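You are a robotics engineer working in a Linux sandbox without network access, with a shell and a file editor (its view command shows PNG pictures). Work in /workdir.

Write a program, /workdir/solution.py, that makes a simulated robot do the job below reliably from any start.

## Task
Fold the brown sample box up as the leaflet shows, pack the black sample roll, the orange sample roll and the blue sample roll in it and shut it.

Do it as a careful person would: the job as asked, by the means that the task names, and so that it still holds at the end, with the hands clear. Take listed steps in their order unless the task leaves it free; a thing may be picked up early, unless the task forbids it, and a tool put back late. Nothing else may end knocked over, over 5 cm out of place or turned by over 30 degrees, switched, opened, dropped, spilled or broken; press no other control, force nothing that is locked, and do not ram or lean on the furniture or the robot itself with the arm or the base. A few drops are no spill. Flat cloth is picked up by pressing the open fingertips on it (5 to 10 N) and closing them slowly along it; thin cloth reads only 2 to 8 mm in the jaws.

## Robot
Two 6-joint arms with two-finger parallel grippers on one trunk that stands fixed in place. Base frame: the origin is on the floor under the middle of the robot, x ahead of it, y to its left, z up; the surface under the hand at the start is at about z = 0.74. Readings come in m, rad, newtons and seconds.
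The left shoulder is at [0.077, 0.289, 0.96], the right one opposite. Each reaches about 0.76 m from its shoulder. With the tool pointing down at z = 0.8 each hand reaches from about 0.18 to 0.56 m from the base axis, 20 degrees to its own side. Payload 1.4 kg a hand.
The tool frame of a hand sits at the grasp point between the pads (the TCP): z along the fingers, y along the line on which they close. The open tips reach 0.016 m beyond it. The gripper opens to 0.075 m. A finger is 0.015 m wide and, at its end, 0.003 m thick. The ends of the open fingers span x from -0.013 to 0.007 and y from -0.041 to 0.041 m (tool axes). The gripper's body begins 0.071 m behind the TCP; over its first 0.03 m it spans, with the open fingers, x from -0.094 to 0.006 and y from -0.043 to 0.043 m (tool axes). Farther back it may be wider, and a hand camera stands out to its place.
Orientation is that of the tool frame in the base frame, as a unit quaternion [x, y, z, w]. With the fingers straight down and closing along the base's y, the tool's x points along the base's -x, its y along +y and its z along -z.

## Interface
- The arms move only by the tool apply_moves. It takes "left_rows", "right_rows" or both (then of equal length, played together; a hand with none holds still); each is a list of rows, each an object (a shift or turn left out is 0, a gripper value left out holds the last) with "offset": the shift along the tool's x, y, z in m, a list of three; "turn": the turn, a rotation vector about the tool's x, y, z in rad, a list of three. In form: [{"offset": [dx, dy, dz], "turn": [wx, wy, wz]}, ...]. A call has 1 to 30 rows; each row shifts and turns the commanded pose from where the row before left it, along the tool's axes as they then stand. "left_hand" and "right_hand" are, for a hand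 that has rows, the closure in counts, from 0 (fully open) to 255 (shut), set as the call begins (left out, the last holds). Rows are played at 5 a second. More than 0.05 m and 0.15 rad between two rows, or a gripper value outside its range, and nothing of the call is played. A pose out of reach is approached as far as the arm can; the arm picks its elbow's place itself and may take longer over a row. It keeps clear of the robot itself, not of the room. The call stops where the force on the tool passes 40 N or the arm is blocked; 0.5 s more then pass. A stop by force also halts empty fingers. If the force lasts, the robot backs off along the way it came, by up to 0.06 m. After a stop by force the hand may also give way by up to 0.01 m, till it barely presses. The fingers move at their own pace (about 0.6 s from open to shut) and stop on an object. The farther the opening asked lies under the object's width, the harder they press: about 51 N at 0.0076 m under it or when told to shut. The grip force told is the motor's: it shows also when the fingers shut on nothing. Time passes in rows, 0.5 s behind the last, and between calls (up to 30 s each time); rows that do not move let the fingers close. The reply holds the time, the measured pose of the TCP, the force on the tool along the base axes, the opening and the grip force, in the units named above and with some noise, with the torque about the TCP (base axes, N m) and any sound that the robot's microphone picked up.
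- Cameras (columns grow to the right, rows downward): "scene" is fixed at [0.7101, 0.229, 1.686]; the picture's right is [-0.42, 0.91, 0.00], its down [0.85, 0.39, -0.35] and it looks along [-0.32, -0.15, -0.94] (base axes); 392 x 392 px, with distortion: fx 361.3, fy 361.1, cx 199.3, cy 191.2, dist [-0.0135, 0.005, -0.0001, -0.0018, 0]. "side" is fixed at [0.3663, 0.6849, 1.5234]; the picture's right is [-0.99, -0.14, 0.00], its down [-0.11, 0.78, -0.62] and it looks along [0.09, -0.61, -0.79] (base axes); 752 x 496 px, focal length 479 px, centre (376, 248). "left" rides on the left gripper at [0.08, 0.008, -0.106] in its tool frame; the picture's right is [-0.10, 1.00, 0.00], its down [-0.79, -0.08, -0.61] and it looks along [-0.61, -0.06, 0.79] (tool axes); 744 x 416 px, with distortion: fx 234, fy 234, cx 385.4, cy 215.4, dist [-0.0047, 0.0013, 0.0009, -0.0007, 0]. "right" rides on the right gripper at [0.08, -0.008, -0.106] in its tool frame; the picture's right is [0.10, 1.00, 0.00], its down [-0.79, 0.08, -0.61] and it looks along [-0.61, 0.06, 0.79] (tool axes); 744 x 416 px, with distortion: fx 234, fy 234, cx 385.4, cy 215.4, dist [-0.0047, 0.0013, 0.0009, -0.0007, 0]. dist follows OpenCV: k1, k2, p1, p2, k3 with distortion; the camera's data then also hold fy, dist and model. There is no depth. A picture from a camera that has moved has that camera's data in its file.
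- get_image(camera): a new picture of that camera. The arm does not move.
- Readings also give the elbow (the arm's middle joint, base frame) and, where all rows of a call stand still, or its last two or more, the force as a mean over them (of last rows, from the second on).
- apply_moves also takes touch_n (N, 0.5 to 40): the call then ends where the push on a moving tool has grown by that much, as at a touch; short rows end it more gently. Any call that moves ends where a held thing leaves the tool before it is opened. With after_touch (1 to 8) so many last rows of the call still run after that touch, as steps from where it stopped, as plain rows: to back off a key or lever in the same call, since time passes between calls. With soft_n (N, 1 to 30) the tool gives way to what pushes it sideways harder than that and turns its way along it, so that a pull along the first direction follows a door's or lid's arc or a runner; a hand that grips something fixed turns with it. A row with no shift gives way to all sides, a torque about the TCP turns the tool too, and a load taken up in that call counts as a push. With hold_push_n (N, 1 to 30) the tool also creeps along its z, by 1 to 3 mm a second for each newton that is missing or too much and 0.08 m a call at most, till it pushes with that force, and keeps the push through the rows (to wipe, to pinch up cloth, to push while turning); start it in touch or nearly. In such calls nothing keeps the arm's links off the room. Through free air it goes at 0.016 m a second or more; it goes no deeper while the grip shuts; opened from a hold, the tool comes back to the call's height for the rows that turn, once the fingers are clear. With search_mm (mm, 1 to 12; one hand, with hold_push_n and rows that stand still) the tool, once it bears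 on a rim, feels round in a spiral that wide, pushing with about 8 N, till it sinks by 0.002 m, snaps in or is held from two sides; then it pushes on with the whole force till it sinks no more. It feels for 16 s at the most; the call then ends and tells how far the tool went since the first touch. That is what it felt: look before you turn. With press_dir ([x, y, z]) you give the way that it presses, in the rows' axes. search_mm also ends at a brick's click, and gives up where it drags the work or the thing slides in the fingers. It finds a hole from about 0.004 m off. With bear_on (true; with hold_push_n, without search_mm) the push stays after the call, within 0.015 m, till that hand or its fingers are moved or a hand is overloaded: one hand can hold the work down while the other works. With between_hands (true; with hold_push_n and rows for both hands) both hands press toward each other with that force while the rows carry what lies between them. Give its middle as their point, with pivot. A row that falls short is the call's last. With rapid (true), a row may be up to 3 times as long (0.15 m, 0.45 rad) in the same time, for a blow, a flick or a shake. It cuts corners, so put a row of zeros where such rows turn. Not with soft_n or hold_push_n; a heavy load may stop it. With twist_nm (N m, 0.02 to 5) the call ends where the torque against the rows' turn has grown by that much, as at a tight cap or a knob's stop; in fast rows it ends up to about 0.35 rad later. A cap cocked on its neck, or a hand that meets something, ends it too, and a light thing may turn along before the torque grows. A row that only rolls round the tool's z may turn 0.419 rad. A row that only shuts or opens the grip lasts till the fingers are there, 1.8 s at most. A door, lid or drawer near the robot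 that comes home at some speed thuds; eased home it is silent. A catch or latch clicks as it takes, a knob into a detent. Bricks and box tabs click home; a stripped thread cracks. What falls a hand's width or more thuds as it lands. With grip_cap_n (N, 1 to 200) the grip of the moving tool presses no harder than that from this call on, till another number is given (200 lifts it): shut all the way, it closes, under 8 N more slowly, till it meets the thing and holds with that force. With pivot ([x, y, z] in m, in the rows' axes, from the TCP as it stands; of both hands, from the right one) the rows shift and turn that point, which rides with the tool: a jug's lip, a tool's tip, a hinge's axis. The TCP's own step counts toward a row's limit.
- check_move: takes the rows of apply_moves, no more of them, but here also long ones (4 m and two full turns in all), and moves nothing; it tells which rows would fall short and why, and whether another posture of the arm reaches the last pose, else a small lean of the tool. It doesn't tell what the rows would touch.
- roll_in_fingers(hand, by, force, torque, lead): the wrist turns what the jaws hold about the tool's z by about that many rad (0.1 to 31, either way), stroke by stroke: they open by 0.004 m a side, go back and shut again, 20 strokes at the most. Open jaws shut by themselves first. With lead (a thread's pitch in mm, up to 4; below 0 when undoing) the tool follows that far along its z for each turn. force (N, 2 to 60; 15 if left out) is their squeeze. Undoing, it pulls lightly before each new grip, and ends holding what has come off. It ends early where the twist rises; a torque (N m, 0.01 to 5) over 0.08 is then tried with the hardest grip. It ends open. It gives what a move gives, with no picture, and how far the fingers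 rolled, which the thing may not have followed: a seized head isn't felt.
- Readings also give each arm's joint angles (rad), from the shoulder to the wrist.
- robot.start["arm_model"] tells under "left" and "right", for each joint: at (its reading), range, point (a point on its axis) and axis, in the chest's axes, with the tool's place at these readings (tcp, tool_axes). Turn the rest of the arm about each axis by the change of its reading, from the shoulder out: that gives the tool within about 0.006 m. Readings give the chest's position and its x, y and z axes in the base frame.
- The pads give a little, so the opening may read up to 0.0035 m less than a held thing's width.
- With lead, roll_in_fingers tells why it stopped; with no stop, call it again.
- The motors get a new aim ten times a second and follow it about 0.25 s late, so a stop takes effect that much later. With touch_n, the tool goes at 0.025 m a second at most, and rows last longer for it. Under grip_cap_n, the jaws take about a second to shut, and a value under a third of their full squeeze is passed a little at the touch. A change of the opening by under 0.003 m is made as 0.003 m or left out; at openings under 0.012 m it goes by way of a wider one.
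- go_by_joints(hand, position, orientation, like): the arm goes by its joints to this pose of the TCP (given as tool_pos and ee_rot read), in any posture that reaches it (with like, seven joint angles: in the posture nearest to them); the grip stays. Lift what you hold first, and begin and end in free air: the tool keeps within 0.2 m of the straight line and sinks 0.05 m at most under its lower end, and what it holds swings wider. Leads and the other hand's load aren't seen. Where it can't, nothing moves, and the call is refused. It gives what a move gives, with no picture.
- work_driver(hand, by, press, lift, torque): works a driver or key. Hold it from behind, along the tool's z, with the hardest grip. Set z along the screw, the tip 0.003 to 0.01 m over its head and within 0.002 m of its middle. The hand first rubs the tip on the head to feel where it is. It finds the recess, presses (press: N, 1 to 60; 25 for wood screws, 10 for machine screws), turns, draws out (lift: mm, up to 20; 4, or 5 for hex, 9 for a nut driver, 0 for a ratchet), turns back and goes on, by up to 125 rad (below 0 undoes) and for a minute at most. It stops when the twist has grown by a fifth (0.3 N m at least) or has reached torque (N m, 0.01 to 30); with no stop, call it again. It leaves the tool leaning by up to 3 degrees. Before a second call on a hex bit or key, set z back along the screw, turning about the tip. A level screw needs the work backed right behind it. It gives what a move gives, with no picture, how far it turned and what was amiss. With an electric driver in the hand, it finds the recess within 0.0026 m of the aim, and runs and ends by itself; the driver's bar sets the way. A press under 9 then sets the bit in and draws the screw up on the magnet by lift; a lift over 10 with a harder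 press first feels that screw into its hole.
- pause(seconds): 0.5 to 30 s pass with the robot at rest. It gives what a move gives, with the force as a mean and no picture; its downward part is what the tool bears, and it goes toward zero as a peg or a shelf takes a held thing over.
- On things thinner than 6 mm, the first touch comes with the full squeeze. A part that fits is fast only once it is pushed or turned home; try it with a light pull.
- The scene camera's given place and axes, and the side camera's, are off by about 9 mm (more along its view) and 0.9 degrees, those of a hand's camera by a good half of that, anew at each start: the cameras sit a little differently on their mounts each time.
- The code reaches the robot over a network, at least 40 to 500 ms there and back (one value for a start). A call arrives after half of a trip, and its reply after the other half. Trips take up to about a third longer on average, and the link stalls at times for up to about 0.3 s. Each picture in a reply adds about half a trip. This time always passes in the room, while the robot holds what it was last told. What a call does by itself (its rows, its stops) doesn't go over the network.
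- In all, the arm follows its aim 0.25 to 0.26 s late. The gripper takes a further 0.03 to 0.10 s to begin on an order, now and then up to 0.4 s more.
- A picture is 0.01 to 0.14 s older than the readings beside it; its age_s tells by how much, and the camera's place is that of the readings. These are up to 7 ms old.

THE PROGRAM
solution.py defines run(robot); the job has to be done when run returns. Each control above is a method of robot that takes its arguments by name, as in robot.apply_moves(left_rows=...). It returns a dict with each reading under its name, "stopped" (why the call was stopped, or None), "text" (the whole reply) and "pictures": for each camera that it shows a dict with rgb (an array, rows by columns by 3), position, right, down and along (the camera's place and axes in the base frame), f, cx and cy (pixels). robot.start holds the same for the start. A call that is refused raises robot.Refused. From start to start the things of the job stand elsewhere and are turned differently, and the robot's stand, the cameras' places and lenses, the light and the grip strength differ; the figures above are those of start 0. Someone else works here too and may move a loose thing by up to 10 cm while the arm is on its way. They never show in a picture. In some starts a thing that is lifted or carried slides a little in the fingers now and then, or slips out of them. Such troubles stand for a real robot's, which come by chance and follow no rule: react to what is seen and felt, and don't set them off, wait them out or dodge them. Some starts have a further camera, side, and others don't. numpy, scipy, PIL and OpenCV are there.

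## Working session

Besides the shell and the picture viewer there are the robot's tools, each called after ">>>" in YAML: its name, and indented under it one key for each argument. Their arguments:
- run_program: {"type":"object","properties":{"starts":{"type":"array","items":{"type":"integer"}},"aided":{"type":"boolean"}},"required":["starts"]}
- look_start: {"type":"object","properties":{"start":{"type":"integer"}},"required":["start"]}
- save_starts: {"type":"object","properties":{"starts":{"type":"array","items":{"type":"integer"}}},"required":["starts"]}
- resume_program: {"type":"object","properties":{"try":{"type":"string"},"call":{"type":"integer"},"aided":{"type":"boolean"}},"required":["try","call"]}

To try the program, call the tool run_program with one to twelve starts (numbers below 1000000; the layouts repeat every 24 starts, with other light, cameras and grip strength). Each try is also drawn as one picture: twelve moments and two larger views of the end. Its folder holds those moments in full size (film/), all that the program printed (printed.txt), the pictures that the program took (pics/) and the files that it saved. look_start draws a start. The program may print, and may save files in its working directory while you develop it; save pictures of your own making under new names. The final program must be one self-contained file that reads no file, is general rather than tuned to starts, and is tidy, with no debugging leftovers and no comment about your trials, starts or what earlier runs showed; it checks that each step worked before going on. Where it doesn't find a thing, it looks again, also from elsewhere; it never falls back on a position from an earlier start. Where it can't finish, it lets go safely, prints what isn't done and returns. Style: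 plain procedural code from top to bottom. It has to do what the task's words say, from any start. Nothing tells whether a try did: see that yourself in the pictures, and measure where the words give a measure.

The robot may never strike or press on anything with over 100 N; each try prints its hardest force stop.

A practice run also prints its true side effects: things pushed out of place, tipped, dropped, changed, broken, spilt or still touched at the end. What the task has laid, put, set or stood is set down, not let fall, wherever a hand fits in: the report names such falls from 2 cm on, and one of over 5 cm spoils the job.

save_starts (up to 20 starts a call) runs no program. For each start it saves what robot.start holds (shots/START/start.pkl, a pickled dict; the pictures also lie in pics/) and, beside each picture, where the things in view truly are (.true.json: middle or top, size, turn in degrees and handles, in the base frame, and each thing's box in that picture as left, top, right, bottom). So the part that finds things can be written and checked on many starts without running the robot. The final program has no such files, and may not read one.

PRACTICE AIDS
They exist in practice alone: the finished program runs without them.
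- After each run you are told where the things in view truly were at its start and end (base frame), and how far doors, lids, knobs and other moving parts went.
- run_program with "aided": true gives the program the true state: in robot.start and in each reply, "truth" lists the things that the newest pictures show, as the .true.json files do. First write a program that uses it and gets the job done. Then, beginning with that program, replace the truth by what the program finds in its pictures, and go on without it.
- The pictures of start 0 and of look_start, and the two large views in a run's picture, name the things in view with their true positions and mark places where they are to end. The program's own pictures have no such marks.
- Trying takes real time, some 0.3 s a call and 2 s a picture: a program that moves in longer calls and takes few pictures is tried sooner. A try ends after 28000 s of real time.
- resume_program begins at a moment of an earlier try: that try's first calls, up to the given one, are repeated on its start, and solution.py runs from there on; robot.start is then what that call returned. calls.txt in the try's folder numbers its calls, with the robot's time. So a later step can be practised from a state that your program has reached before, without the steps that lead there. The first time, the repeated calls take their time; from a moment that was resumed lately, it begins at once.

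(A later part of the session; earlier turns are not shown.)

>>> run_program:
  starts: [0,3,7,13,14,16,18,22]
  aided: true

```text
start 0: the program ran to its end; ended at 703 s after 362 calls; force stops 0; side effects: sample box front is still touched; sample box inner is still touched; picture: runs/066_start0/film.png
truly, at the start (base frame, m): brown sample box middle [0.401, 0.146, 0.741], turned -11.0 degrees; black sample roll middle [0.392, -0.193, 0.752], turned 142.0 degrees; brown sample box inside top [0.402, 0.148, 0.743], turned -11.0 degrees; orange sample roll middle [0.405, -0.094, 0.752], turned 45.0 degrees; blue sample roll middle [0.558, -0.126, 0.752], turned 1.0 degrees; brown sample box left side middle [0.303, 0.165, 0.741], turned to 0.0 degrees (shut 90.0, open 0.0); brown sample box left front ear middle [0.283, 0.06, 0.741], turned to 0.0 degrees (shut 90.0, open 0.0); brown sample box front wall middle [0.382, 0.043, 0.741], turned to -0.0 degrees (shut 90.0, open 0.0); brown sample box wall top middle [0.377, 0.021, 0.741], turned to 0.0 degrees (shut 90.0, open 0.0); brown sample box inner wall middle [0.373, -0.001, 0.741], turned to 0.0 degrees (shut 90.0, open 0.0); brown sample box left back ear middle [0.323, 0.268, 0.741], turned to 0.0 degrees (shut 90.0, open 0.0); brown sample box back wall middle [0.421, 0.25, 0.741], turned to -0.0 degrees (shut 90.0, open 0.0); brown sample box right side middle [0.5, 0.128, 0.741], turned to 0.0 degrees (shut 90.0, open 0.0); brown sample box right front ear middle [0.48, 0.023, 0.741], turned to 0.0 degrees (shut 90.0, open 0.0); brown sample box right back ear middle [0.52, 0.231, 0.741], turned to 0.0 degrees (shut 90.0, open 0.0); brown sample box left lid wing middle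 [0.351, 0.369, 0.741], turned to 0.0 degrees (shut 90.0, open 0.0)
truly, at the end (base frame, m): brown sample box middle [0.302, -0.318, 0.871], turned 0.0 degrees; black sample roll middle [0.389, -0.319, 0.752], turned 139.0 degrees; brown sample box inside top [0.302, -0.316, 0.871], turned 0.0 degrees; orange sample roll middle [0.491, -0.319, 0.752], turned 46.0 degrees; blue sample roll middle [0.564, -0.338, 0.752], turned 1.0 degrees; brown sample box left front ear middle [0.261, -0.387, 0.937], turned to 89.0 degrees (shut 90.0, open 0.0); brown sample box wall top middle [0.323, -0.383, 0.939], turned to 74.7 degrees (shut 90.0, open 0.0); brown sample box inner wall middle [0.318, -0.37, 0.924], turned to 56.6 degrees (shut 90.0, open 0.0); brown sample box front wall middle [0.317, -0.392, 0.922], turned to 82.1 degrees (shut 90.0, open 0.0); brown sample box left side middle [0.229, -0.31, 0.912], turned to 89.8 degrees (shut 90.0, open 0.0); brown sample box right front ear middle [0.372, -0.387, 0.903], turned to 88.9 degrees (shut 90.0, open 0.0); brown sample box right side middle [0.385, -0.311, 0.863], turned to 89.2 degrees (shut 90.0, open 0.0); brown sample box left back ear middle [0.24, -0.234, 0.872], turned to 88.9 degrees (shut 90.0, open 0.0); brown sample box right back ear middle [0.354, -0.234, 0.836], turned to 87.9 degrees (shut 90.0, open 0.0); brown sample box back wall middle [0.29, -0.222, 0.83], turned to 2.0 degrees (shut 90.0, open 0.0); brown sample box lid middle [0.28, -0.127, 0.796], turned to 2.1 degrees (shut 90.0, open 0.0)
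truly, parts that move: brown sample box left side turns from 90 (shut) to 0 (open) degrees: 0 at the start, 0 to 149.9 on the way, 89.8 at the end; brown sample box left front ear turns from 90 (shut) to 0 (open) degrees: 0 at the start, -36 to 143.7 on the way, 89 at the end; brown sample box front wall turns from 90 (shut) to 0 (open) degrees: -0 at the start, -2.2 to 90.8 on the way, 82.1 at the end; brown sample box wall top turns from 90 (shut) to 0 (open) degrees: 0 at the start, 0 to 97.9 on the way, 74.7 at the end; brown sample box inner wall turns from 90 (shut) to 0 (open) degrees: 0 at the start, 0 to 71.3 on the way, 56.6 at the end; brown sample box left back ear turns from 90 (shut) to 0 (open) degrees: 0 at the start, -36.7 to 150.3 on the way, 88.9 at the end; brown sample box back wall turns from 90 (shut) to 0 (open) degrees: -0 at the start, -1.4 to 12.3 on the way, 2 at the end; brown sample box right side turns from 90 (shut) to 0 (open) degrees: 0 at the start, 0 to 146 on the way, 89.2 at the end
Trouble when trying to roll the inner wall over: the box is not where it should be
Trouble when trying to roll the inner wall over: no camera shows the box
Trouble when trying to roll the inner wall over: no camera shows the box
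The job is not done: I could not roll the inner wall over, nor any step after that.
END step 7 t703 LS90 RS89 LFE89 RFE89 LBE89 RBE88 FW82/57 WT75/39 IW57/83 BW2 LID2/-3

start 3: the program ran to its end; ended at 1362 s after 711 calls; force stops 2, the hardest at 52 N; side effects: none; picture: runs/066_start3/film.png
truly, at the start (base frame, m): brown sample box middle [0.458, 0.199, 0.741], turned 0.0 degrees; black sample roll middle [0.396, -0.215, 0.752], turned 131.0 degrees; brown sample box inside top [0.458, 0.201, 0.743], turned 0.0 degrees; orange sample roll middle [0.485, -0.204, 0.752], turned -138.0 degrees; blue sample roll middle [0.638, -0.142, 0.752], turned -141.0 degrees; brown sample box left side middle [0.357, 0.2, 0.741], turned to 0.0 degrees (shut 90.0, open 0.0); brown sample box left front ear middle [0.357, 0.093, 0.741], turned to 0.0 degrees (shut 90.0, open 0.0); brown sample box left back ear middle [0.358, 0.305, 0.741], turned to 0.0 degrees (shut 90.0, open 0.0); brown sample box front wall middle [0.458, 0.093, 0.741], turned to -0.0 degrees (shut 90.0, open 0.0); brown sample box back wall middle [0.459, 0.305, 0.741], turned to -0.0 degrees (shut 90.0, open 0.0); brown sample box wall top middle [0.457, 0.071, 0.741], turned to 0.0 degrees (shut 90.0, open 0.0); brown sample box inner wall middle [0.457, 0.049, 0.741], turned to 0.0 degrees (shut 90.0, open 0.0); brown sample box right side middle [0.559, 0.199, 0.741], turned to 0.0 degrees (shut 90.0, open 0.0); brown sample box left lid wing middle [0.368, 0.409, 0.741], turned to 0.0 degrees (shut 90.0, open 0.0); brown sample box right front ear middle [0.558, 0.092, 0.741], turned to 0.0 degrees (shut 90.0, open 0.0); brown sample box right back ear middle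 [0.559, 0.304, 0.741], turned to 0.0 degrees (shut 90.0, open 0.0)
truly, at the end (base frame, m): brown sample box middle [0.376, 0.057, 0.741], turned 8.0 degrees; black sample roll middle [0.354, 0.085, 0.755], turned 137.0 degrees; brown sample box inside top [0.376, 0.059, 0.743], turned 8.0 degrees; orange sample roll middle [0.396, 0.023, 0.755], turned -125.0 degrees; blue sample roll middle [0.341, 0.017, 0.755], turned 139.0 degrees; brown sample box lid flap middle [0.358, 0.181, 0.934], turned to 70.2 degrees (shut 90.0, open 0.0); brown sample box lid middle [0.358, 0.183, 0.847], turned to 42.5 degrees (shut 90.0, open 0.0); brown sample box left lid wing middle [0.283, 0.158, 0.851], turned to 86.9 degrees (shut 90.0, open 0.0); brown sample box right lid wing middle [0.436, 0.18, 0.851], turned to 87.4 degrees (shut 90.0, open 0.0); brown sample box back wall middle [0.361, 0.157, 0.754], turned to 39.7 degrees (shut 90.0, open 0.0); brown sample box left back ear middle [0.305, 0.131, 0.76], turned to 88.5 degrees (shut 90.0, open 0.0); brown sample box right back ear middle [0.423, 0.148, 0.76], turned to 88.5 degrees (shut 90.0, open 0.0); brown sample box left side middle [0.295, 0.045, 0.761], turned to 89.8 degrees (shut 90.0, open 0.0); brown sample box left front ear middle [0.331, -0.034, 0.76], turned to 89.5 degrees (shut 90.0, open 0.0); brown sample box wall top middle [0.388, -0.026, 0.78], turned to 77.4 degrees (shut 90.0, open 0.0); brown sample box right side middle [0.457, 0.069, 0.761], turned to 89.7 degrees (shut 90.0, open 0.0)
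truly, parts that move: brown sample box left side turns from 90 (shut) to 0 (open) degrees: 0 at the start, 0 to 148.5 on the way, 89.8 at the end; brown sample box left front ear turns from 90 (shut) to 0 (open) degrees: 0 at the start, -29.8 to 145.1 on the way, 89.5 at the end; brown sample box left back ear turns from 90 (shut) to 0 (open) degrees: 0 at the start, -30.5 to 150.9 on the way, 88.5 at the end; brown sample box front wall turns from 90 (shut) to 0 (open) degrees: -0 at the start, -0.3 to 91.2 on the way, 89.4 at the end; brown sample box back wall turns from 90 (shut) to 0 (open) degrees: -0 at the start, -7.3 to 90.7 on the way, 39.7 at the end; brown sample box wall top turns from 90 (shut) to 0 (open) degrees: 0 at the start, 0 to 96 on the way, 77.4 at the end; brown sample box inner wall turns from 90 (shut) to 0 (open) degrees: 0 at the start, 0 to 110.9 on the way, 101.3 at the end; brown sample box right side turns from 90 (shut) to 0 (open) degrees: 0 at the start, 0 to 148.7 on the way, 89.7 at the end
Trouble when trying to roll the inner wall over: stopped in row 5 (right hand): the force on the tool passed its limit at 40 N (the readings are from 
Trouble when trying to roll the inner wall over: stopped in row 3 (right hand): the force on the tool passed its limit at 52 N (the readings are from 
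To fold the lid's wings in did not work at once.
END step 15 t1362 LS90 RS90/92 LFE90 RFE90? LBE88/92 RBE88 FW89? WT77/85 IW101?/94 BW40/86 LID42/90 FL70/89 LW87 RW87/92

start 7: the program ran to its end; ended at 1522 s after 742 calls; force stops 2, the hardest at 40 N; side effects: none; picture: runs/066_start7/film.png
truly, at the start (base frame, m): brown sample box middle [0.407, -0.028, 0.741], turned -30.0 degrees; black sample roll middle [0.361, -0.279, 0.752], turned 122.0 degrees; brown sample box inside top [0.407, -0.027, 0.743], turned -30.0 degrees; orange sample roll middle [0.537, -0.268, 0.752], turned 5.0 degrees; blue sample roll middle [0.618, -0.199, 0.752], turned -168.0 degrees; brown sample box left side middle [0.319, 0.021, 0.741], turned to 0.0 degrees (shut 90.0, open 0.0); brown sample box left front ear middle [0.267, -0.072, 0.741], turned to 0.0 degrees (shut 90.0, open 0.0); brown sample box inner wall middle [0.332, -0.159, 0.741], turned to 0.0 degrees (shut 90.0, open 0.0); brown sample box left back ear middle [0.371, 0.112, 0.741], turned to 0.0 degrees (shut 90.0, open 0.0); brown sample box wall top middle [0.343, -0.14, 0.741], turned to 0.0 degrees (shut 90.0, open 0.0); brown sample box front wall middle [0.354, -0.12, 0.741], turned to -0.0 degrees (shut 90.0, open 0.0); brown sample box right front ear middle [0.441, -0.171, 0.741], turned to 0.0 degrees (shut 90.0, open 0.0); brown sample box back wall middle [0.459, 0.064, 0.741], turned to -0.0 degrees (shut 90.0, open 0.0); brown sample box left lid wing middle [0.43, 0.198, 0.741], turned to 0.0 degrees (shut 90.0, open 0.0); brown sample box right side middle [0.494, -0.078, 0.741], turned to 0.0 degrees (shut 90.0, open 0.0); brown sample box lid middle [0.508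, 0.151, 0.741], turned to 0.0 degrees (shut 90.0, open 0.0)
truly, at the end (base frame, m): brown sample box middle [0.402, -0.001, 0.741], turned 12.0 degrees; black sample roll middle [0.379, 0.031, 0.755], turned 133.0 degrees; brown sample box inside top [0.401, 0.001, 0.743], turned 12.0 degrees; orange sample roll middle [0.428, -0.031, 0.755], turned 16.0 degrees; blue sample roll middle [0.383, -0.058, 0.755], turned -166.0 degrees; brown sample box lid flap middle [0.373, 0.132, 0.924], turned to 90.4 degrees (shut 90.0, open 0.0); brown sample box lid middle [0.374, 0.131, 0.842], turned to 47.1 degrees (shut 90.0, open 0.0); brown sample box left lid wing middle [0.299, 0.101, 0.847], turned to 81.6 degrees (shut 90.0, open 0.0); brown sample box right lid wing middle [0.454, 0.134, 0.847], turned to 81.6 degrees (shut 90.0, open 0.0); brown sample box left front ear middle [0.362, -0.095, 0.761], turned to 89.9 degrees (shut 90.0, open 0.0); brown sample box wall top middle [0.419, -0.083, 0.78], turned to 79.3 degrees (shut 90.0, open 0.0); brown sample box back wall middle [0.38, 0.1, 0.752], turned to 31.7 degrees (shut 90.0, open 0.0); brown sample box front wall middle [0.42, -0.086, 0.761], turned to 89.3 degrees (shut 90.0, open 0.0); brown sample box left back ear middle [0.325, 0.068, 0.761], turned to 89.9 degrees (shut 90.0, open 0.0); brown sample box inner wall middle [0.419, -0.079, 0.762], turned to 99.5 degrees (shut 90.0, open 0.0); brown sample box right back ear middle [0.443, 0.093, 0.761], turned to 89.5 degrees (shut 90.0, open 0.0)
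truly, parts that move: brown sample box left side turns from 90 (shut) to 0 (open) degrees: 0 at the start, -0.1 to 146.3 on the way, 87.9 at the end; brown sample box left front ear turns from 90 (shut) to 0 (open) degrees: 0 at the start, -24.2 to 145.1 on the way, 89.9 at the end; brown sample box inner wall turns from 90 (shut) to 0 (open) degrees: 0 at the start, 0 to 110.3 on the way, 99.5 at the end; brown sample box left back ear turns from 90 (shut) to 0 (open) degrees: 0 at the start, -24.7 to 151.3 on the way, 89.9 at the end; brown sample box wall top turns from 90 (shut) to 0 (open) degrees: 0 at the start, 0 to 97.6 on the way, 79.3 at the end; brown sample box front wall turns from 90 (shut) to 0 (open) degrees: -0 at the start, -0.1 to 90.9 on the way, 89.3 at the end; brown sample box right front ear turns from 90 (shut) to 0 (open) degrees: 0 at the start, -37.6 to 144.4 on the way, 89.8 at the end; brown sample box back wall turns from 90 (shut) to 0 (open) degrees: -0 at the start, -5.9 to 66.1 on the way, 31.7 at the end
Trouble when trying to roll the inner wall over: stopped in row 3 (right hand): the force on the tool passed its limit at 40 N (the readings are from 
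Trouble when trying to roll the inner wall over: stopped in row 3 (right hand): the force on the tool passed its limit at 40 N (the readings are from 
To fold the lid's wings in did not work at once.
To fold the lid's wings in did not work at once.
To shut the lid did not work at once.
To shut the lid did not work at once.
To shut the lid did not work at once.
The job is not done: I could not shut the lid, nor any step after that.
END step 15 t1522 LS88? RS88?/91 LFE90 RFE90? LBE90 RBE90 FW89 WT79/85 IW100/94 BW32/34 LID47/45 FL90 LW82/80 RW82/90

start 13: the program ran to its end; ended at 1267 s after 543 calls; force stops 0; side effects: sample orange on the floor; sample orange was dropped, not set down; orange sample roll was let fall 72 cm into its place; picture: runs/066_start13/film.png
truly, at the start (base frame, m): brown sample box middle [0.521, 0.204, 0.741], turned 61.0 degrees; black sample roll middle [0.429, -0.016, 0.752], turned -93.0 degrees; brown sample box inside top [0.52, 0.205, 0.743], turned 61.0 degrees; orange sample roll middle [0.578, -0.138, 0.752], turned -8.0 degrees; blue sample roll middle [0.455, -0.232, 0.752], turned -132.0 degrees; brown sample box left back ear middle [0.38, 0.168, 0.741], turned to 0.0 degrees (shut 90.0, open 0.0); brown sample box left lid wing middle [0.294, 0.227, 0.741], turned to 0.0 degrees (shut 90.0, open 0.0); brown sample box left side middle [0.472, 0.117, 0.741], turned to 0.0 degrees (shut 90.0, open 0.0); brown sample box back wall middle [0.429, 0.256, 0.741], turned to -0.0 degrees (shut 90.0, open 0.0); brown sample box lid middle [0.341, 0.306, 0.741], turned to -0.0 degrees (shut 90.0, open 0.0); brown sample box lid flap middle [0.258, 0.353, 0.741], turned to -0.0 degrees (shut 90.0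, open 0.0); brown sample box left front ear middle [0.565, 0.065, 0.741], turned to 0.0 degrees (shut 90.0, open 0.0); brown sample box right lid wing middle [0.384, 0.386, 0.741], turned to 0.0 degrees (shut 90.0, open 0.0); brown sample box right back ear middle [0.479, 0.343, 0.741], turned to 0.0 degrees (shut 90.0, open 0.0); brown sample box front wall middle [0.613, 0.153, 0.741], turned to -0.0 degrees (shut 90.0, open 0.0); brown sample box right side middle [0.57, 0.292, 0.741], turned to 0.0 degrees (shut 90.0, open 0.0)
truly, at the end (base frame, m): 
truly, parts that move: brown sample box left back ear turns from 90 (shut) to 0 (open) degrees: 0 at the start, -27.2 to 151.2 on the way, 89.6 at the end; brown sample box left lid wing turns from 90 (shut) to 0 (open) degrees: 0 at the start, 0 to 148.7 on the way, 89 at the end; brown sample box left side turns from 90 (shut) to 0 (open) degrees: 0 at the start, -0.1 to 147.1 on the way, 88.4 at the end; brown sample box back wall turns from 90 (shut) to 0 (open) degrees: -0 at the start, -0 to 45.9 on the way, 45.3 at the end; brown sample box lid turns from 90 (shut) to 0 (open) degrees: -0 at the start, -1.6 to 31.9 on the way, 13.5 at the end; brown sample box lid flap turns from 90 (shut) to 0 (open) degrees: -0 at the start, -10.2 to 145.7 on the way, 87 at the end; brown sample box left front ear turns from 90 (shut) to 0 (open) degrees: 0 at the start, -26.7 to 147.6 on the way, 89.5 at the end; brown sample box right lid wing turns from 90 (shut) to 0 (open) degrees: 0 at the start, 0 to 147.7 on the way, 88.3 at the end
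Trouble when trying to pack the orange roll: the fingers missed the orange roll
Trouble when trying to pack the orange roll: no camera shows the orange roll
Trouble when trying to pack the orange roll: no camera shows the orange roll
The job is not done: I could not pack the orange roll, nor any step after that.
END step 13 t1267 LS88 RS89? LFE90 RFE90? LBE90 RBE90 FW89 WT80/85 IW99?/94 BW45 LID14 FL87 LW89/87 RW88

start 14: the program ran to its end; ended at 905 s after 470 calls; force stops 0; side effects: none; picture: runs/066_start14/film.png
truly, at the start (base frame, m): brown sample box middle [0.496, 0.073, 0.741], turned 6.0 degrees; black sample roll middle [0.59, -0.169, 0.752], turned 157.0 degrees; brown sample box inside top [0.496, 0.075, 0.743], turned 6.0 degrees; orange sample roll middle [0.405, -0.171, 0.752], turned -105.0 degrees; blue sample roll middle [0.697, -0.119, 0.752], turned -163.0 degrees; brown sample box left back ear middle [0.385, 0.167, 0.741], turned to 0.0 degrees (shut 90.0, open 0.0); brown sample box left side middle [0.396, 0.063, 0.741], turned to 0.0 degrees (shut 90.0, open 0.0); brown sample box left front ear middle [0.406, -0.043, 0.741], turned to 0.0 degrees (shut 90.0, open 0.0); brown sample box left lid wing middle [0.384, 0.272, 0.741], turned to 0.0 degrees (shut 90.0, open 0.0); brown sample box inner wall middle [0.511, -0.077, 0.741], turned to 0.0 degrees (shut 90.0, open 0.0); brown sample box wall top middle [0.508, -0.055, 0.741], turned to 0.0 degrees (shut 90.0, open 0.0); brown sample box back wall middle [0.485, 0.178, 0.741], turned to -0.0 degrees (shut 90.0, open 0.0); brown sample box front wall middle [0.506, -0.032, 0.741], turned to -0.0 degrees (shut 90.0, open 0.0); brown sample box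 lid middle [0.475, 0.278, 0.741], turned to 0.0 degrees (shut 90.0, open 0.0); brown sample box lid flap middle [0.466, 0.374, 0.741], turned to 0.0 degrees (shut 90.0, open 0.0); brown sample box right back ear middle [0.585, 0.187, 0.741], turned to 0.0 degrees (shut 90.0, open 0.0)
truly, at the end (base frame, m): brown sample box middle [0.425, 0.058, 0.742], turned 10.0 degrees; black sample roll middle [0.541, -0.315, 0.752], turned 157.0 degrees; brown sample box inside top [0.425, 0.059, 0.743], turned 10.0 degrees; orange sample roll middle [0.389, -0.317, 0.752], turned -104.0 degrees; blue sample roll middle [0.457, -0.358, 0.752], turned -163.0 degrees; brown sample box lid flap middle [0.374, 0.356, 0.742], turned to 0.0 degrees (shut 90.0, open 0.0); brown sample box left lid wing middle [0.3, 0.248, 0.741], turned to 0.0 degrees (shut 90.0, open 0.0); brown sample box lid middle [0.39, 0.261, 0.741], turned to 0.2 degrees (shut 90.0, open 0.0); brown sample box right lid wing middle [0.48, 0.279, 0.742], turned to 0.8 degrees (shut 90.0, open 0.0); brown sample box left back ear middle [0.351, 0.13, 0.761], turned to 89.0 degrees (shut 90.0, open 0.0); brown sample box back wall middle [0.407, 0.162, 0.742], turned to -0.2 degrees (shut 90.0, open 0.0); brown sample box right back ear middle [0.47, 0.15, 0.76], turned to 89.9 degrees (shut 90.0, open 0.0); brown sample box left side middle [0.344, 0.044, 0.761], turned to 88.0 degrees (shut 90.0, open 0.0); brown sample box left front ear middle [0.382, -0.035, 0.761], turned to 89.5 degrees (shut 90.0, open 0.0); brown sample box right side middle [0.505, 0.072, 0.761], turned to 90.3 degrees (shut 90.0, open 0.0); brown sample box wall top middle [0.439, -0.025, 0.78], turned to 79.7 degrees (shut 90.0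, open 0.0)
truly, parts that move: brown sample box left back ear turns from 90 (shut) to 0 (open) degrees: 0 at the start, -24.7 to 149.9 on the way, 89 at the end; brown sample box left side turns from 90 (shut) to 0 (open) degrees: 0 at the start, 0 to 146.3 on the way, 88 at the end; brown sample box left front ear turns from 90 (shut) to 0 (open) degrees: 0 at the start, -24.2 to 145.4 on the way, 89.5 at the end; brown sample box left lid wing turns from 90 (shut) to 0 (open) degrees: 0 at the start, 0 to 0 on the way, 0 at the end; brown sample box inner wall turns from 90 (shut) to 0 (open) degrees: 0 at the start, 0 to 108.1 on the way, 99.1 at the end; brown sample box wall top turns from 90 (shut) to 0 (open) degrees: 0 at the start, 0 to 97.8 on the way, 79.7 at the end; brown sample box back wall turns from 90 (shut) to 0 (open) degrees: -0 at the start, -1.3 to 2.4 on the way, -0.2 at the end; brown sample box front wall turns from 90 (shut) to 0 (open) degrees: -0 at the start, -0.5 to 90.9 on the way, 89.3 at the end
To roll the inner wall over did not work at once.
To roll the inner wall over did not work at once.
To roll the inner wall over did not work at once.
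The job is not done: I could not roll the inner wall over, nor any step after that.
END step 7 t905 LS88 RS90 LFE90 RFE90? LBE89 RBE90 FW89?/70 WT80/42 IW99?/86

start 16: the program ran to its end; ended at 147 s after 107 calls; force stops 0; side effects: none; picture: runs/066_start16/film.png
truly, at the start (base frame, m): brown sample box middle [0.401, 0.112, 0.741], turned 2.0 degrees; black sample roll middle [0.259, -0.205, 0.752], turned -180.0 degrees; brown sample box inside top [0.401, 0.114, 0.743], turned 2.0 degrees; orange sample roll middle [0.545, -0.114, 0.752], turned 149.0 degrees; blue sample roll middle [0.496, -0.197, 0.752], turned -14.0 degrees; brown sample box left side middle [0.301, 0.109, 0.741], turned to 0.0 degrees (shut 90.0, open 0.0); brown sample box left front ear middle [0.305, 0.003, 0.741], turned to 0.0 degrees (shut 90.0, open 0.0); brown sample box left back ear middle [0.298, 0.214, 0.741], turned to 0.0 degrees (shut 90.0, open 0.0); brown sample box front wall middle [0.405, 0.007, 0.741], turned to -0.0 degrees (shut 90.0, open 0.0); brown sample box inner wall middle [0.406, -0.038, 0.741], turned to 0.0 degrees (shut 90.0, open 0.0); brown sample box wall top middle [0.406, -0.016, 0.741], turned to 0.0 degrees (shut 90.0, open 0.0); brown sample box back wall middle [0.398, 0.218, 0.741], turned to -0.0 degrees (shut 90.0, open 0.0); brown sample box right side middle [0.502, 0.116, 0.741], turned to 0.0 degrees (shut 90.0, open 0.0); brown sample box right front ear middle [0.505, 0.009, 0.741], turned to 0.0 degrees (shut 90.0, open 0.0); brown sample box left lid wing middle [0.303, 0.318, 0.741], turned to 0.0 degrees (shut 90.0, open 0.0); brown sample box right back ear middle [0.498, 0.221, 0.741], turned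 to 0.0 degrees (shut 90.0, open 0.0)
truly, at the end (base frame, m): brown sample box middle [0.401, 0.112, 0.741], turned 2.0 degrees; black sample roll middle [0.277, -0.358, 0.752], turned -178.0 degrees; brown sample box inside top [0.401, 0.114, 0.743], turned 2.0 degrees; orange sample roll middle [0.56, -0.316, 0.752], turned 148.0 degrees; blue sample roll middle [0.456, -0.32, 0.752], turned -15.0 degrees; brown sample box left lid wing middle [0.303, 0.318, 0.741], turned to 0.0 degrees (shut 90.0, open 0.0); brown sample box lid flap middle [0.392, 0.415, 0.741], turned to 0.0 degrees (shut 90.0, open 0.0); brown sample box lid middle [0.395, 0.319, 0.741], turned to 0.0 degrees (shut 90.0, open 0.0); brown sample box left back ear middle [0.298, 0.214, 0.741], turned to 0.0 degrees (shut 90.0, open 0.0); brown sample box back wall middle [0.398, 0.218, 0.741], turned to -0.0 degrees (shut 90.0, open 0.0); brown sample box right lid wing middle [0.486, 0.324, 0.741], turned to 0.0 degrees (shut 90.0, open 0.0); brown sample box left side middle [0.301, 0.109, 0.741], turned to 0.0 degrees (shut 90.0, open 0.0); brown sample box right back ear middle [0.498, 0.221, 0.741], turned to 0.0 degrees (shut 90.0, open 0.0); brown sample box right side middle [0.502, 0.116, 0.741], turned to 0.0 degrees (shut 90.0, open 0.0); brown sample box inner wall middle [0.406, -0.038, 0.741], turned to 0.0 degrees (shut 90.0, open 0.0); brown sample box left front ear middle [0.305, 0.003, 0.741], turned to 0.0 degrees (shut 90.0, open 0.0)
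truly, parts that move: brown sample box left side turns from 90 (shut) to 0 (open) degrees: 0 at the start, 0 to 0 on the way, 0 at the end; brown sample box left front ear turns from 90 (shut) to 0 (open) degrees: 0 at the start, 0 to 0 on the way, 0 at the end; brown sample box left back ear turns from 90 (shut) to 0 (open) degrees: 0 at the start, 0 to 0 on the way, 0 at the end; brown sample box front wall turns from 90 (shut) to 0 (open) degrees: -0 at the start, -0 to -0 on the way, -0 at the end; brown sample box inner wall turns from 90 (shut) to 0 (open) degrees: 0 at the start, 0 to 0 on the way, 0 at the end; brown sample box wall top turns from 90 (shut) to 0 (open) degrees: 0 at the start, 0 to 0 on the way, 0 at the end; brown sample box back wall turns from 90 (shut) to 0 (open) degrees: -0 at the start, -0 to -0 on the way, -0 at the end; brown sample box right side turns from 90 (shut) to 0 (open) degrees: 0 at the start, 0 to 0 on the way, 0 at the end
To move the rolls out of the way did not work at once.
To move the rolls out of the way did not work at once.
To move the rolls out of the way did not work at once.
The job is not done: I could not move the rolls out of the way, nor any step after that.
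END step 2 t146

start 18: the program ran to its end; ended at 113 s after 79 calls; force stops 0; side effects: none; picture: runs/066_start18/film.png
truly, at the start (base frame, m): brown sample box middle [0.45, 0.085, 0.741], turned 36.0 degrees; black sample roll middle [0.494, -0.191, 0.752], turned 170.0 degrees; brown sample box inside top [0.449, 0.086, 0.743], turned 36.0 degrees; orange sample roll middle [0.598, -0.324, 0.752], turned 164.0 degrees; blue sample roll middle [0.716, -0.135, 0.752], turned -98.0 degrees; brown sample box left back ear middle [0.307, 0.111, 0.741], turned to 0.0 degrees (shut 90.0, open 0.0); brown sample box left side middle [0.369, 0.026, 0.741], turned to 0.0 degrees (shut 90.0, open 0.0); brown sample box back wall middle [0.388, 0.171, 0.741], turned to -0.0 degrees (shut 90.0, open 0.0); brown sample box left lid wing middle [0.253, 0.2, 0.741], turned to 0.0 degrees (shut 90.0, open 0.0); brown sample box lid middle [0.329, 0.252, 0.741], turned to 0.0 degrees (shut 90.0, open 0.0); brown sample box left front ear middle [0.432, -0.06, 0.741], turned to 0.0 degrees (shut 90.0, open 0.0); brown sample box right back ear middle [0.469, 0.229, 0.741], turned to 0.0 degrees (shut 90.0, open 0.0); brown sample box front wall middle [0.513, 0.0, 0.741], turned to -0.0 degrees (shut 90.0, open 0.0); brown sample box right side middle [0.532, 0.144, 0.741], turned to 0.0 degrees (shut 90.0, open 0.0); brown sample box right lid wing middle [0.401, 0.308, 0.741], turned to 0.0 degrees (shut 90.0, open 0.0); brown sample box wall top middle [0.526, -0.018, 0.741], turned to -0.0 degrees (shut 90.0, open 0.0)
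truly, at the end (base frame, m): brown sample box middle [0.45, 0.085, 0.741], turned 36.0 degrees; black sample roll middle [0.5, -0.318, 0.752], turned 175.0 degrees; brown sample box inside top [0.449, 0.086, 0.743], turned 36.0 degrees; orange sample roll middle [0.417, -0.355, 0.752], turned 164.0 degrees; blue sample roll middle [0.716, -0.135, 0.752], turned -98.0 degrees; brown sample box lid flap middle [0.272, 0.329, 0.741], turned to 0.0 degrees (shut 90.0, open 0.0); brown sample box lid middle [0.329, 0.252, 0.741], turned to 0.0 degrees (shut 90.0, open 0.0); brown sample box right lid wing middle [0.401, 0.308, 0.741], turned to 0.0 degrees (shut 90.0, open 0.0); brown sample box left lid wing middle [0.253, 0.2, 0.741], turned to 0.0 degrees (shut 90.0, open 0.0); brown sample box back wall middle [0.388, 0.171, 0.741], turned to -0.0 degrees (shut 90.0, open 0.0); brown sample box right back ear middle [0.469, 0.229, 0.741], turned to 0.0 degrees (shut 90.0, open 0.0); brown sample box left back ear middle [0.307, 0.111, 0.741], turned to 0.0 degrees (shut 90.0, open 0.0); brown sample box right side middle [0.532, 0.144, 0.741], turned to 0.0 degrees (shut 90.0, open 0.0); brown sample box left front ear middle [0.432, -0.06, 0.741], turned to 0.0 degrees (shut 90.0, open 0.0); brown sample box left side middle [0.369, 0.026, 0.741], turned to 0.0 degrees (shut 90.0, open 0.0)
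truly, parts that move: brown sample box left back ear turns from 90 (shut) to 0 (open) degrees: 0 at the start, 0 to 0 on the way, 0 at the end; brown sample box left side turns from 90 (shut) to 0 (open) degrees: 0 at the start, 0 to 0 on the way, 0 at the end; brown sample box back wall turns from 90 (shut) to 0 (open) degrees: -0 at the start, -0 to -0 on the way, -0 at the end; brown sample box left lid wing turns from 90 (shut) to 0 (open) degrees: 0 at the start, 0 to 0 on the way, 0 at the end; brown sample box lid turns from 90 (shut) to 0 (open) degrees: 0 at the start, 0 to 0 on the way, 0 at the end; brown sample box left front ear turns from 90 (shut) to 0 (open) degrees: 0 at the start, 0 to 0 on the way, 0 at the end; brown sample box right back ear turns from 90 (shut) to 0 (open) degrees: 0 at the start, 0 to 0 on the way, 0 at the end; brown sample box front wall turns from 90 (shut) to 0 (open) degrees: -0 at the start, -0 to -0 on the way, -0 at the end
Trouble when trying to move the rolls out of the way: the right hand did not get where it was sent
Trouble when trying to move the rolls out of the way: the right hand did not get where it was sent
Trouble when trying to move the rolls out of the way: the right hand did not get where it was sent
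The job is not done: I could not move the rolls out of the way, nor any step after that.
END step 2 t113

start 22: the program ran to its end; ended at 837 s after 479 calls; force stops 2, the hardest at 67 N; side effects: sample box front is still touched; sample box inner is still touched; picture: runs/066_start22/film.png
truly, at the start (base frame, m): brown sample box middle [0.448, 0.253, 0.741], turned -10.0 degrees; black sample roll middle [0.418, -0.107, 0.752], turned -78.0 degrees; brown sample box inside top [0.448, 0.254, 0.743], turned -10.0 degrees; orange sample roll middle [0.461, -0.012, 0.752], turned 64.0 degrees; blue sample roll middle [0.56, -0.064, 0.752], turned -20.0 degrees; brown sample box left front ear middle [0.33, 0.166, 0.741], turned to 0.0 degrees (shut 90.0, open 0.0); brown sample box front wall middle [0.429, 0.148, 0.741], turned to -0.0 degrees (shut 90.0, open 0.0); brown sample box left side middle [0.349, 0.271, 0.741], turned to 0.0 degrees (shut 90.0, open 0.0); brown sample box wall top middle [0.425, 0.126, 0.741], turned to 0.0 degrees (shut 90.0, open 0.0); brown sample box inner wall middle [0.421, 0.105, 0.741], turned to 0.0 degrees (shut 90.0, open 0.0); brown sample box right front ear middle [0.528, 0.13, 0.741], turned to 0.0 degrees (shut 90.0, open 0.0); brown sample box left back ear middle [0.368, 0.374, 0.741], turned to 0.0 degrees (shut 90.0, open 0.0); brown sample box right side middle [0.547, 0.235, 0.741], turned to 0.0 degrees (shut 90.0, open 0.0); brown sample box back wall middle [0.467, 0.357, 0.741], turned to -0.0 degrees (shut 90.0, open 0.0); brown sample box right back ear middle [0.565, 0.338, 0.741], turned to 0.0 degrees (shut 90.0, open 0.0); brown sample box left lid wing middle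 [0.396, 0.474, 0.741], turned to 0.0 degrees (shut 90.0, open 0.0)
truly, at the end (base frame, m): brown sample box middle [0.307, -0.313, 0.876], turned -4.0 degrees; black sample roll middle [0.404, -0.314, 0.752], turned -75.0 degrees; brown sample box inside top [0.307, -0.31, 0.876], turned -4.0 degrees; orange sample roll middle [0.498, -0.313, 0.752], turned 62.0 degrees; blue sample roll middle [0.318, -0.33, 0.752], turned -22.0 degrees; brown sample box left front ear middle [0.257, -0.377, 0.941], turned to 88.7 degrees (shut 90.0, open 0.0); brown sample box wall top middle [0.319, -0.376, 0.948], turned to 69.5 degrees (shut 90.0, open 0.0); brown sample box inner wall middle [0.316, -0.363, 0.932], turned to 60.5 degrees (shut 90.0, open 0.0); brown sample box front wall middle [0.314, -0.385, 0.93], turned to 81.9 degrees (shut 90.0, open 0.0); brown sample box right front ear middle [0.371, -0.384, 0.915], turned to 88.7 degrees (shut 90.0, open 0.0); brown sample box left side middle [0.231, -0.299, 0.911], turned to 88.2 degrees (shut 90.0, open 0.0); brown sample box right side middle [0.391, -0.31, 0.874], turned to 88.2 degrees (shut 90.0, open 0.0); brown sample box left back ear middle [0.249, -0.225, 0.871], turned to 89.6 degrees (shut 90.0, open 0.0); brown sample box right back ear middle [0.366, -0.232, 0.844], turned to 88.7 degrees (shut 90.0, open 0.0); brown sample box back wall middle [0.303, -0.217, 0.831], turned to 2.1 degrees (shut 90.0, open 0.0); brown sample box lid middle [0.3, -0.123, 0.795], turned to 2.1 degrees (shut 90.0, open 0.0)
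truly, parts that move: brown sample box left front ear turns from 90 (shut) to 0 (open) degrees: 0 at the start, -24.6 to 144.4 on the way, 88.7 at the end; brown sample box front wall turns from 90 (shut) to 0 (open) degrees: -0 at the start, -0 to 90.8 on the way, 81.9 at the end; brown sample box left side turns from 90 (shut) to 0 (open) degrees: 0 at the start, 0 to 146.6 on the way, 88.2 at the end; brown sample box wall top turns from 90 (shut) to 0 (open) degrees: 0 at the start, 0 to 98.3 on the way, 69.5 at the end; brown sample box inner wall turns from 90 (shut) to 0 (open) degrees: 0 at the start, 0 to 79.1 on the way, 60.5 at the end; brown sample box right front ear turns from 90 (shut) to 0 (open) degrees: 0 at the start, -19.7 to 144.8 on the way, 88.7 at the end; brown sample box left back ear turns from 90 (shut) to 0 (open) degrees: 0 at the start, -25.1 to 150.6 on the way, 89.6 at the end; brown sample box right side turns from 90 (shut) to 0 (open) degrees: 0 at the start, 0 to 144.7 on the way, 88.2 at the end
Trouble when trying to fold the side walls up: the box is not where it should be
Trouble when trying to roll the inner wall over: stopped in row 3 (right hand): the force on the tool passed its limit at 46 N (the readings are from 
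Trouble when trying to roll the inner wall over: stopped in row 2 (right hand): the force on the tool passed its limit at 67 N (the readings are from 
Trouble when trying to roll the inner wall over: the box is not where it should be
The job is not done: I could not roll the inner wall over, nor any step after that.
END step 7 t837 LS88 RS88 LFE89 RFE89 LBE90 RBE89 FW82/57 WT70/39 IW60/83 LID2/-3
```

```bash
cd /workdir; ls runs | tail -8
```

```text
066_start0
066_start13
066_start14
066_start16
066_start18
066_start22
066_start3
066_start7
```

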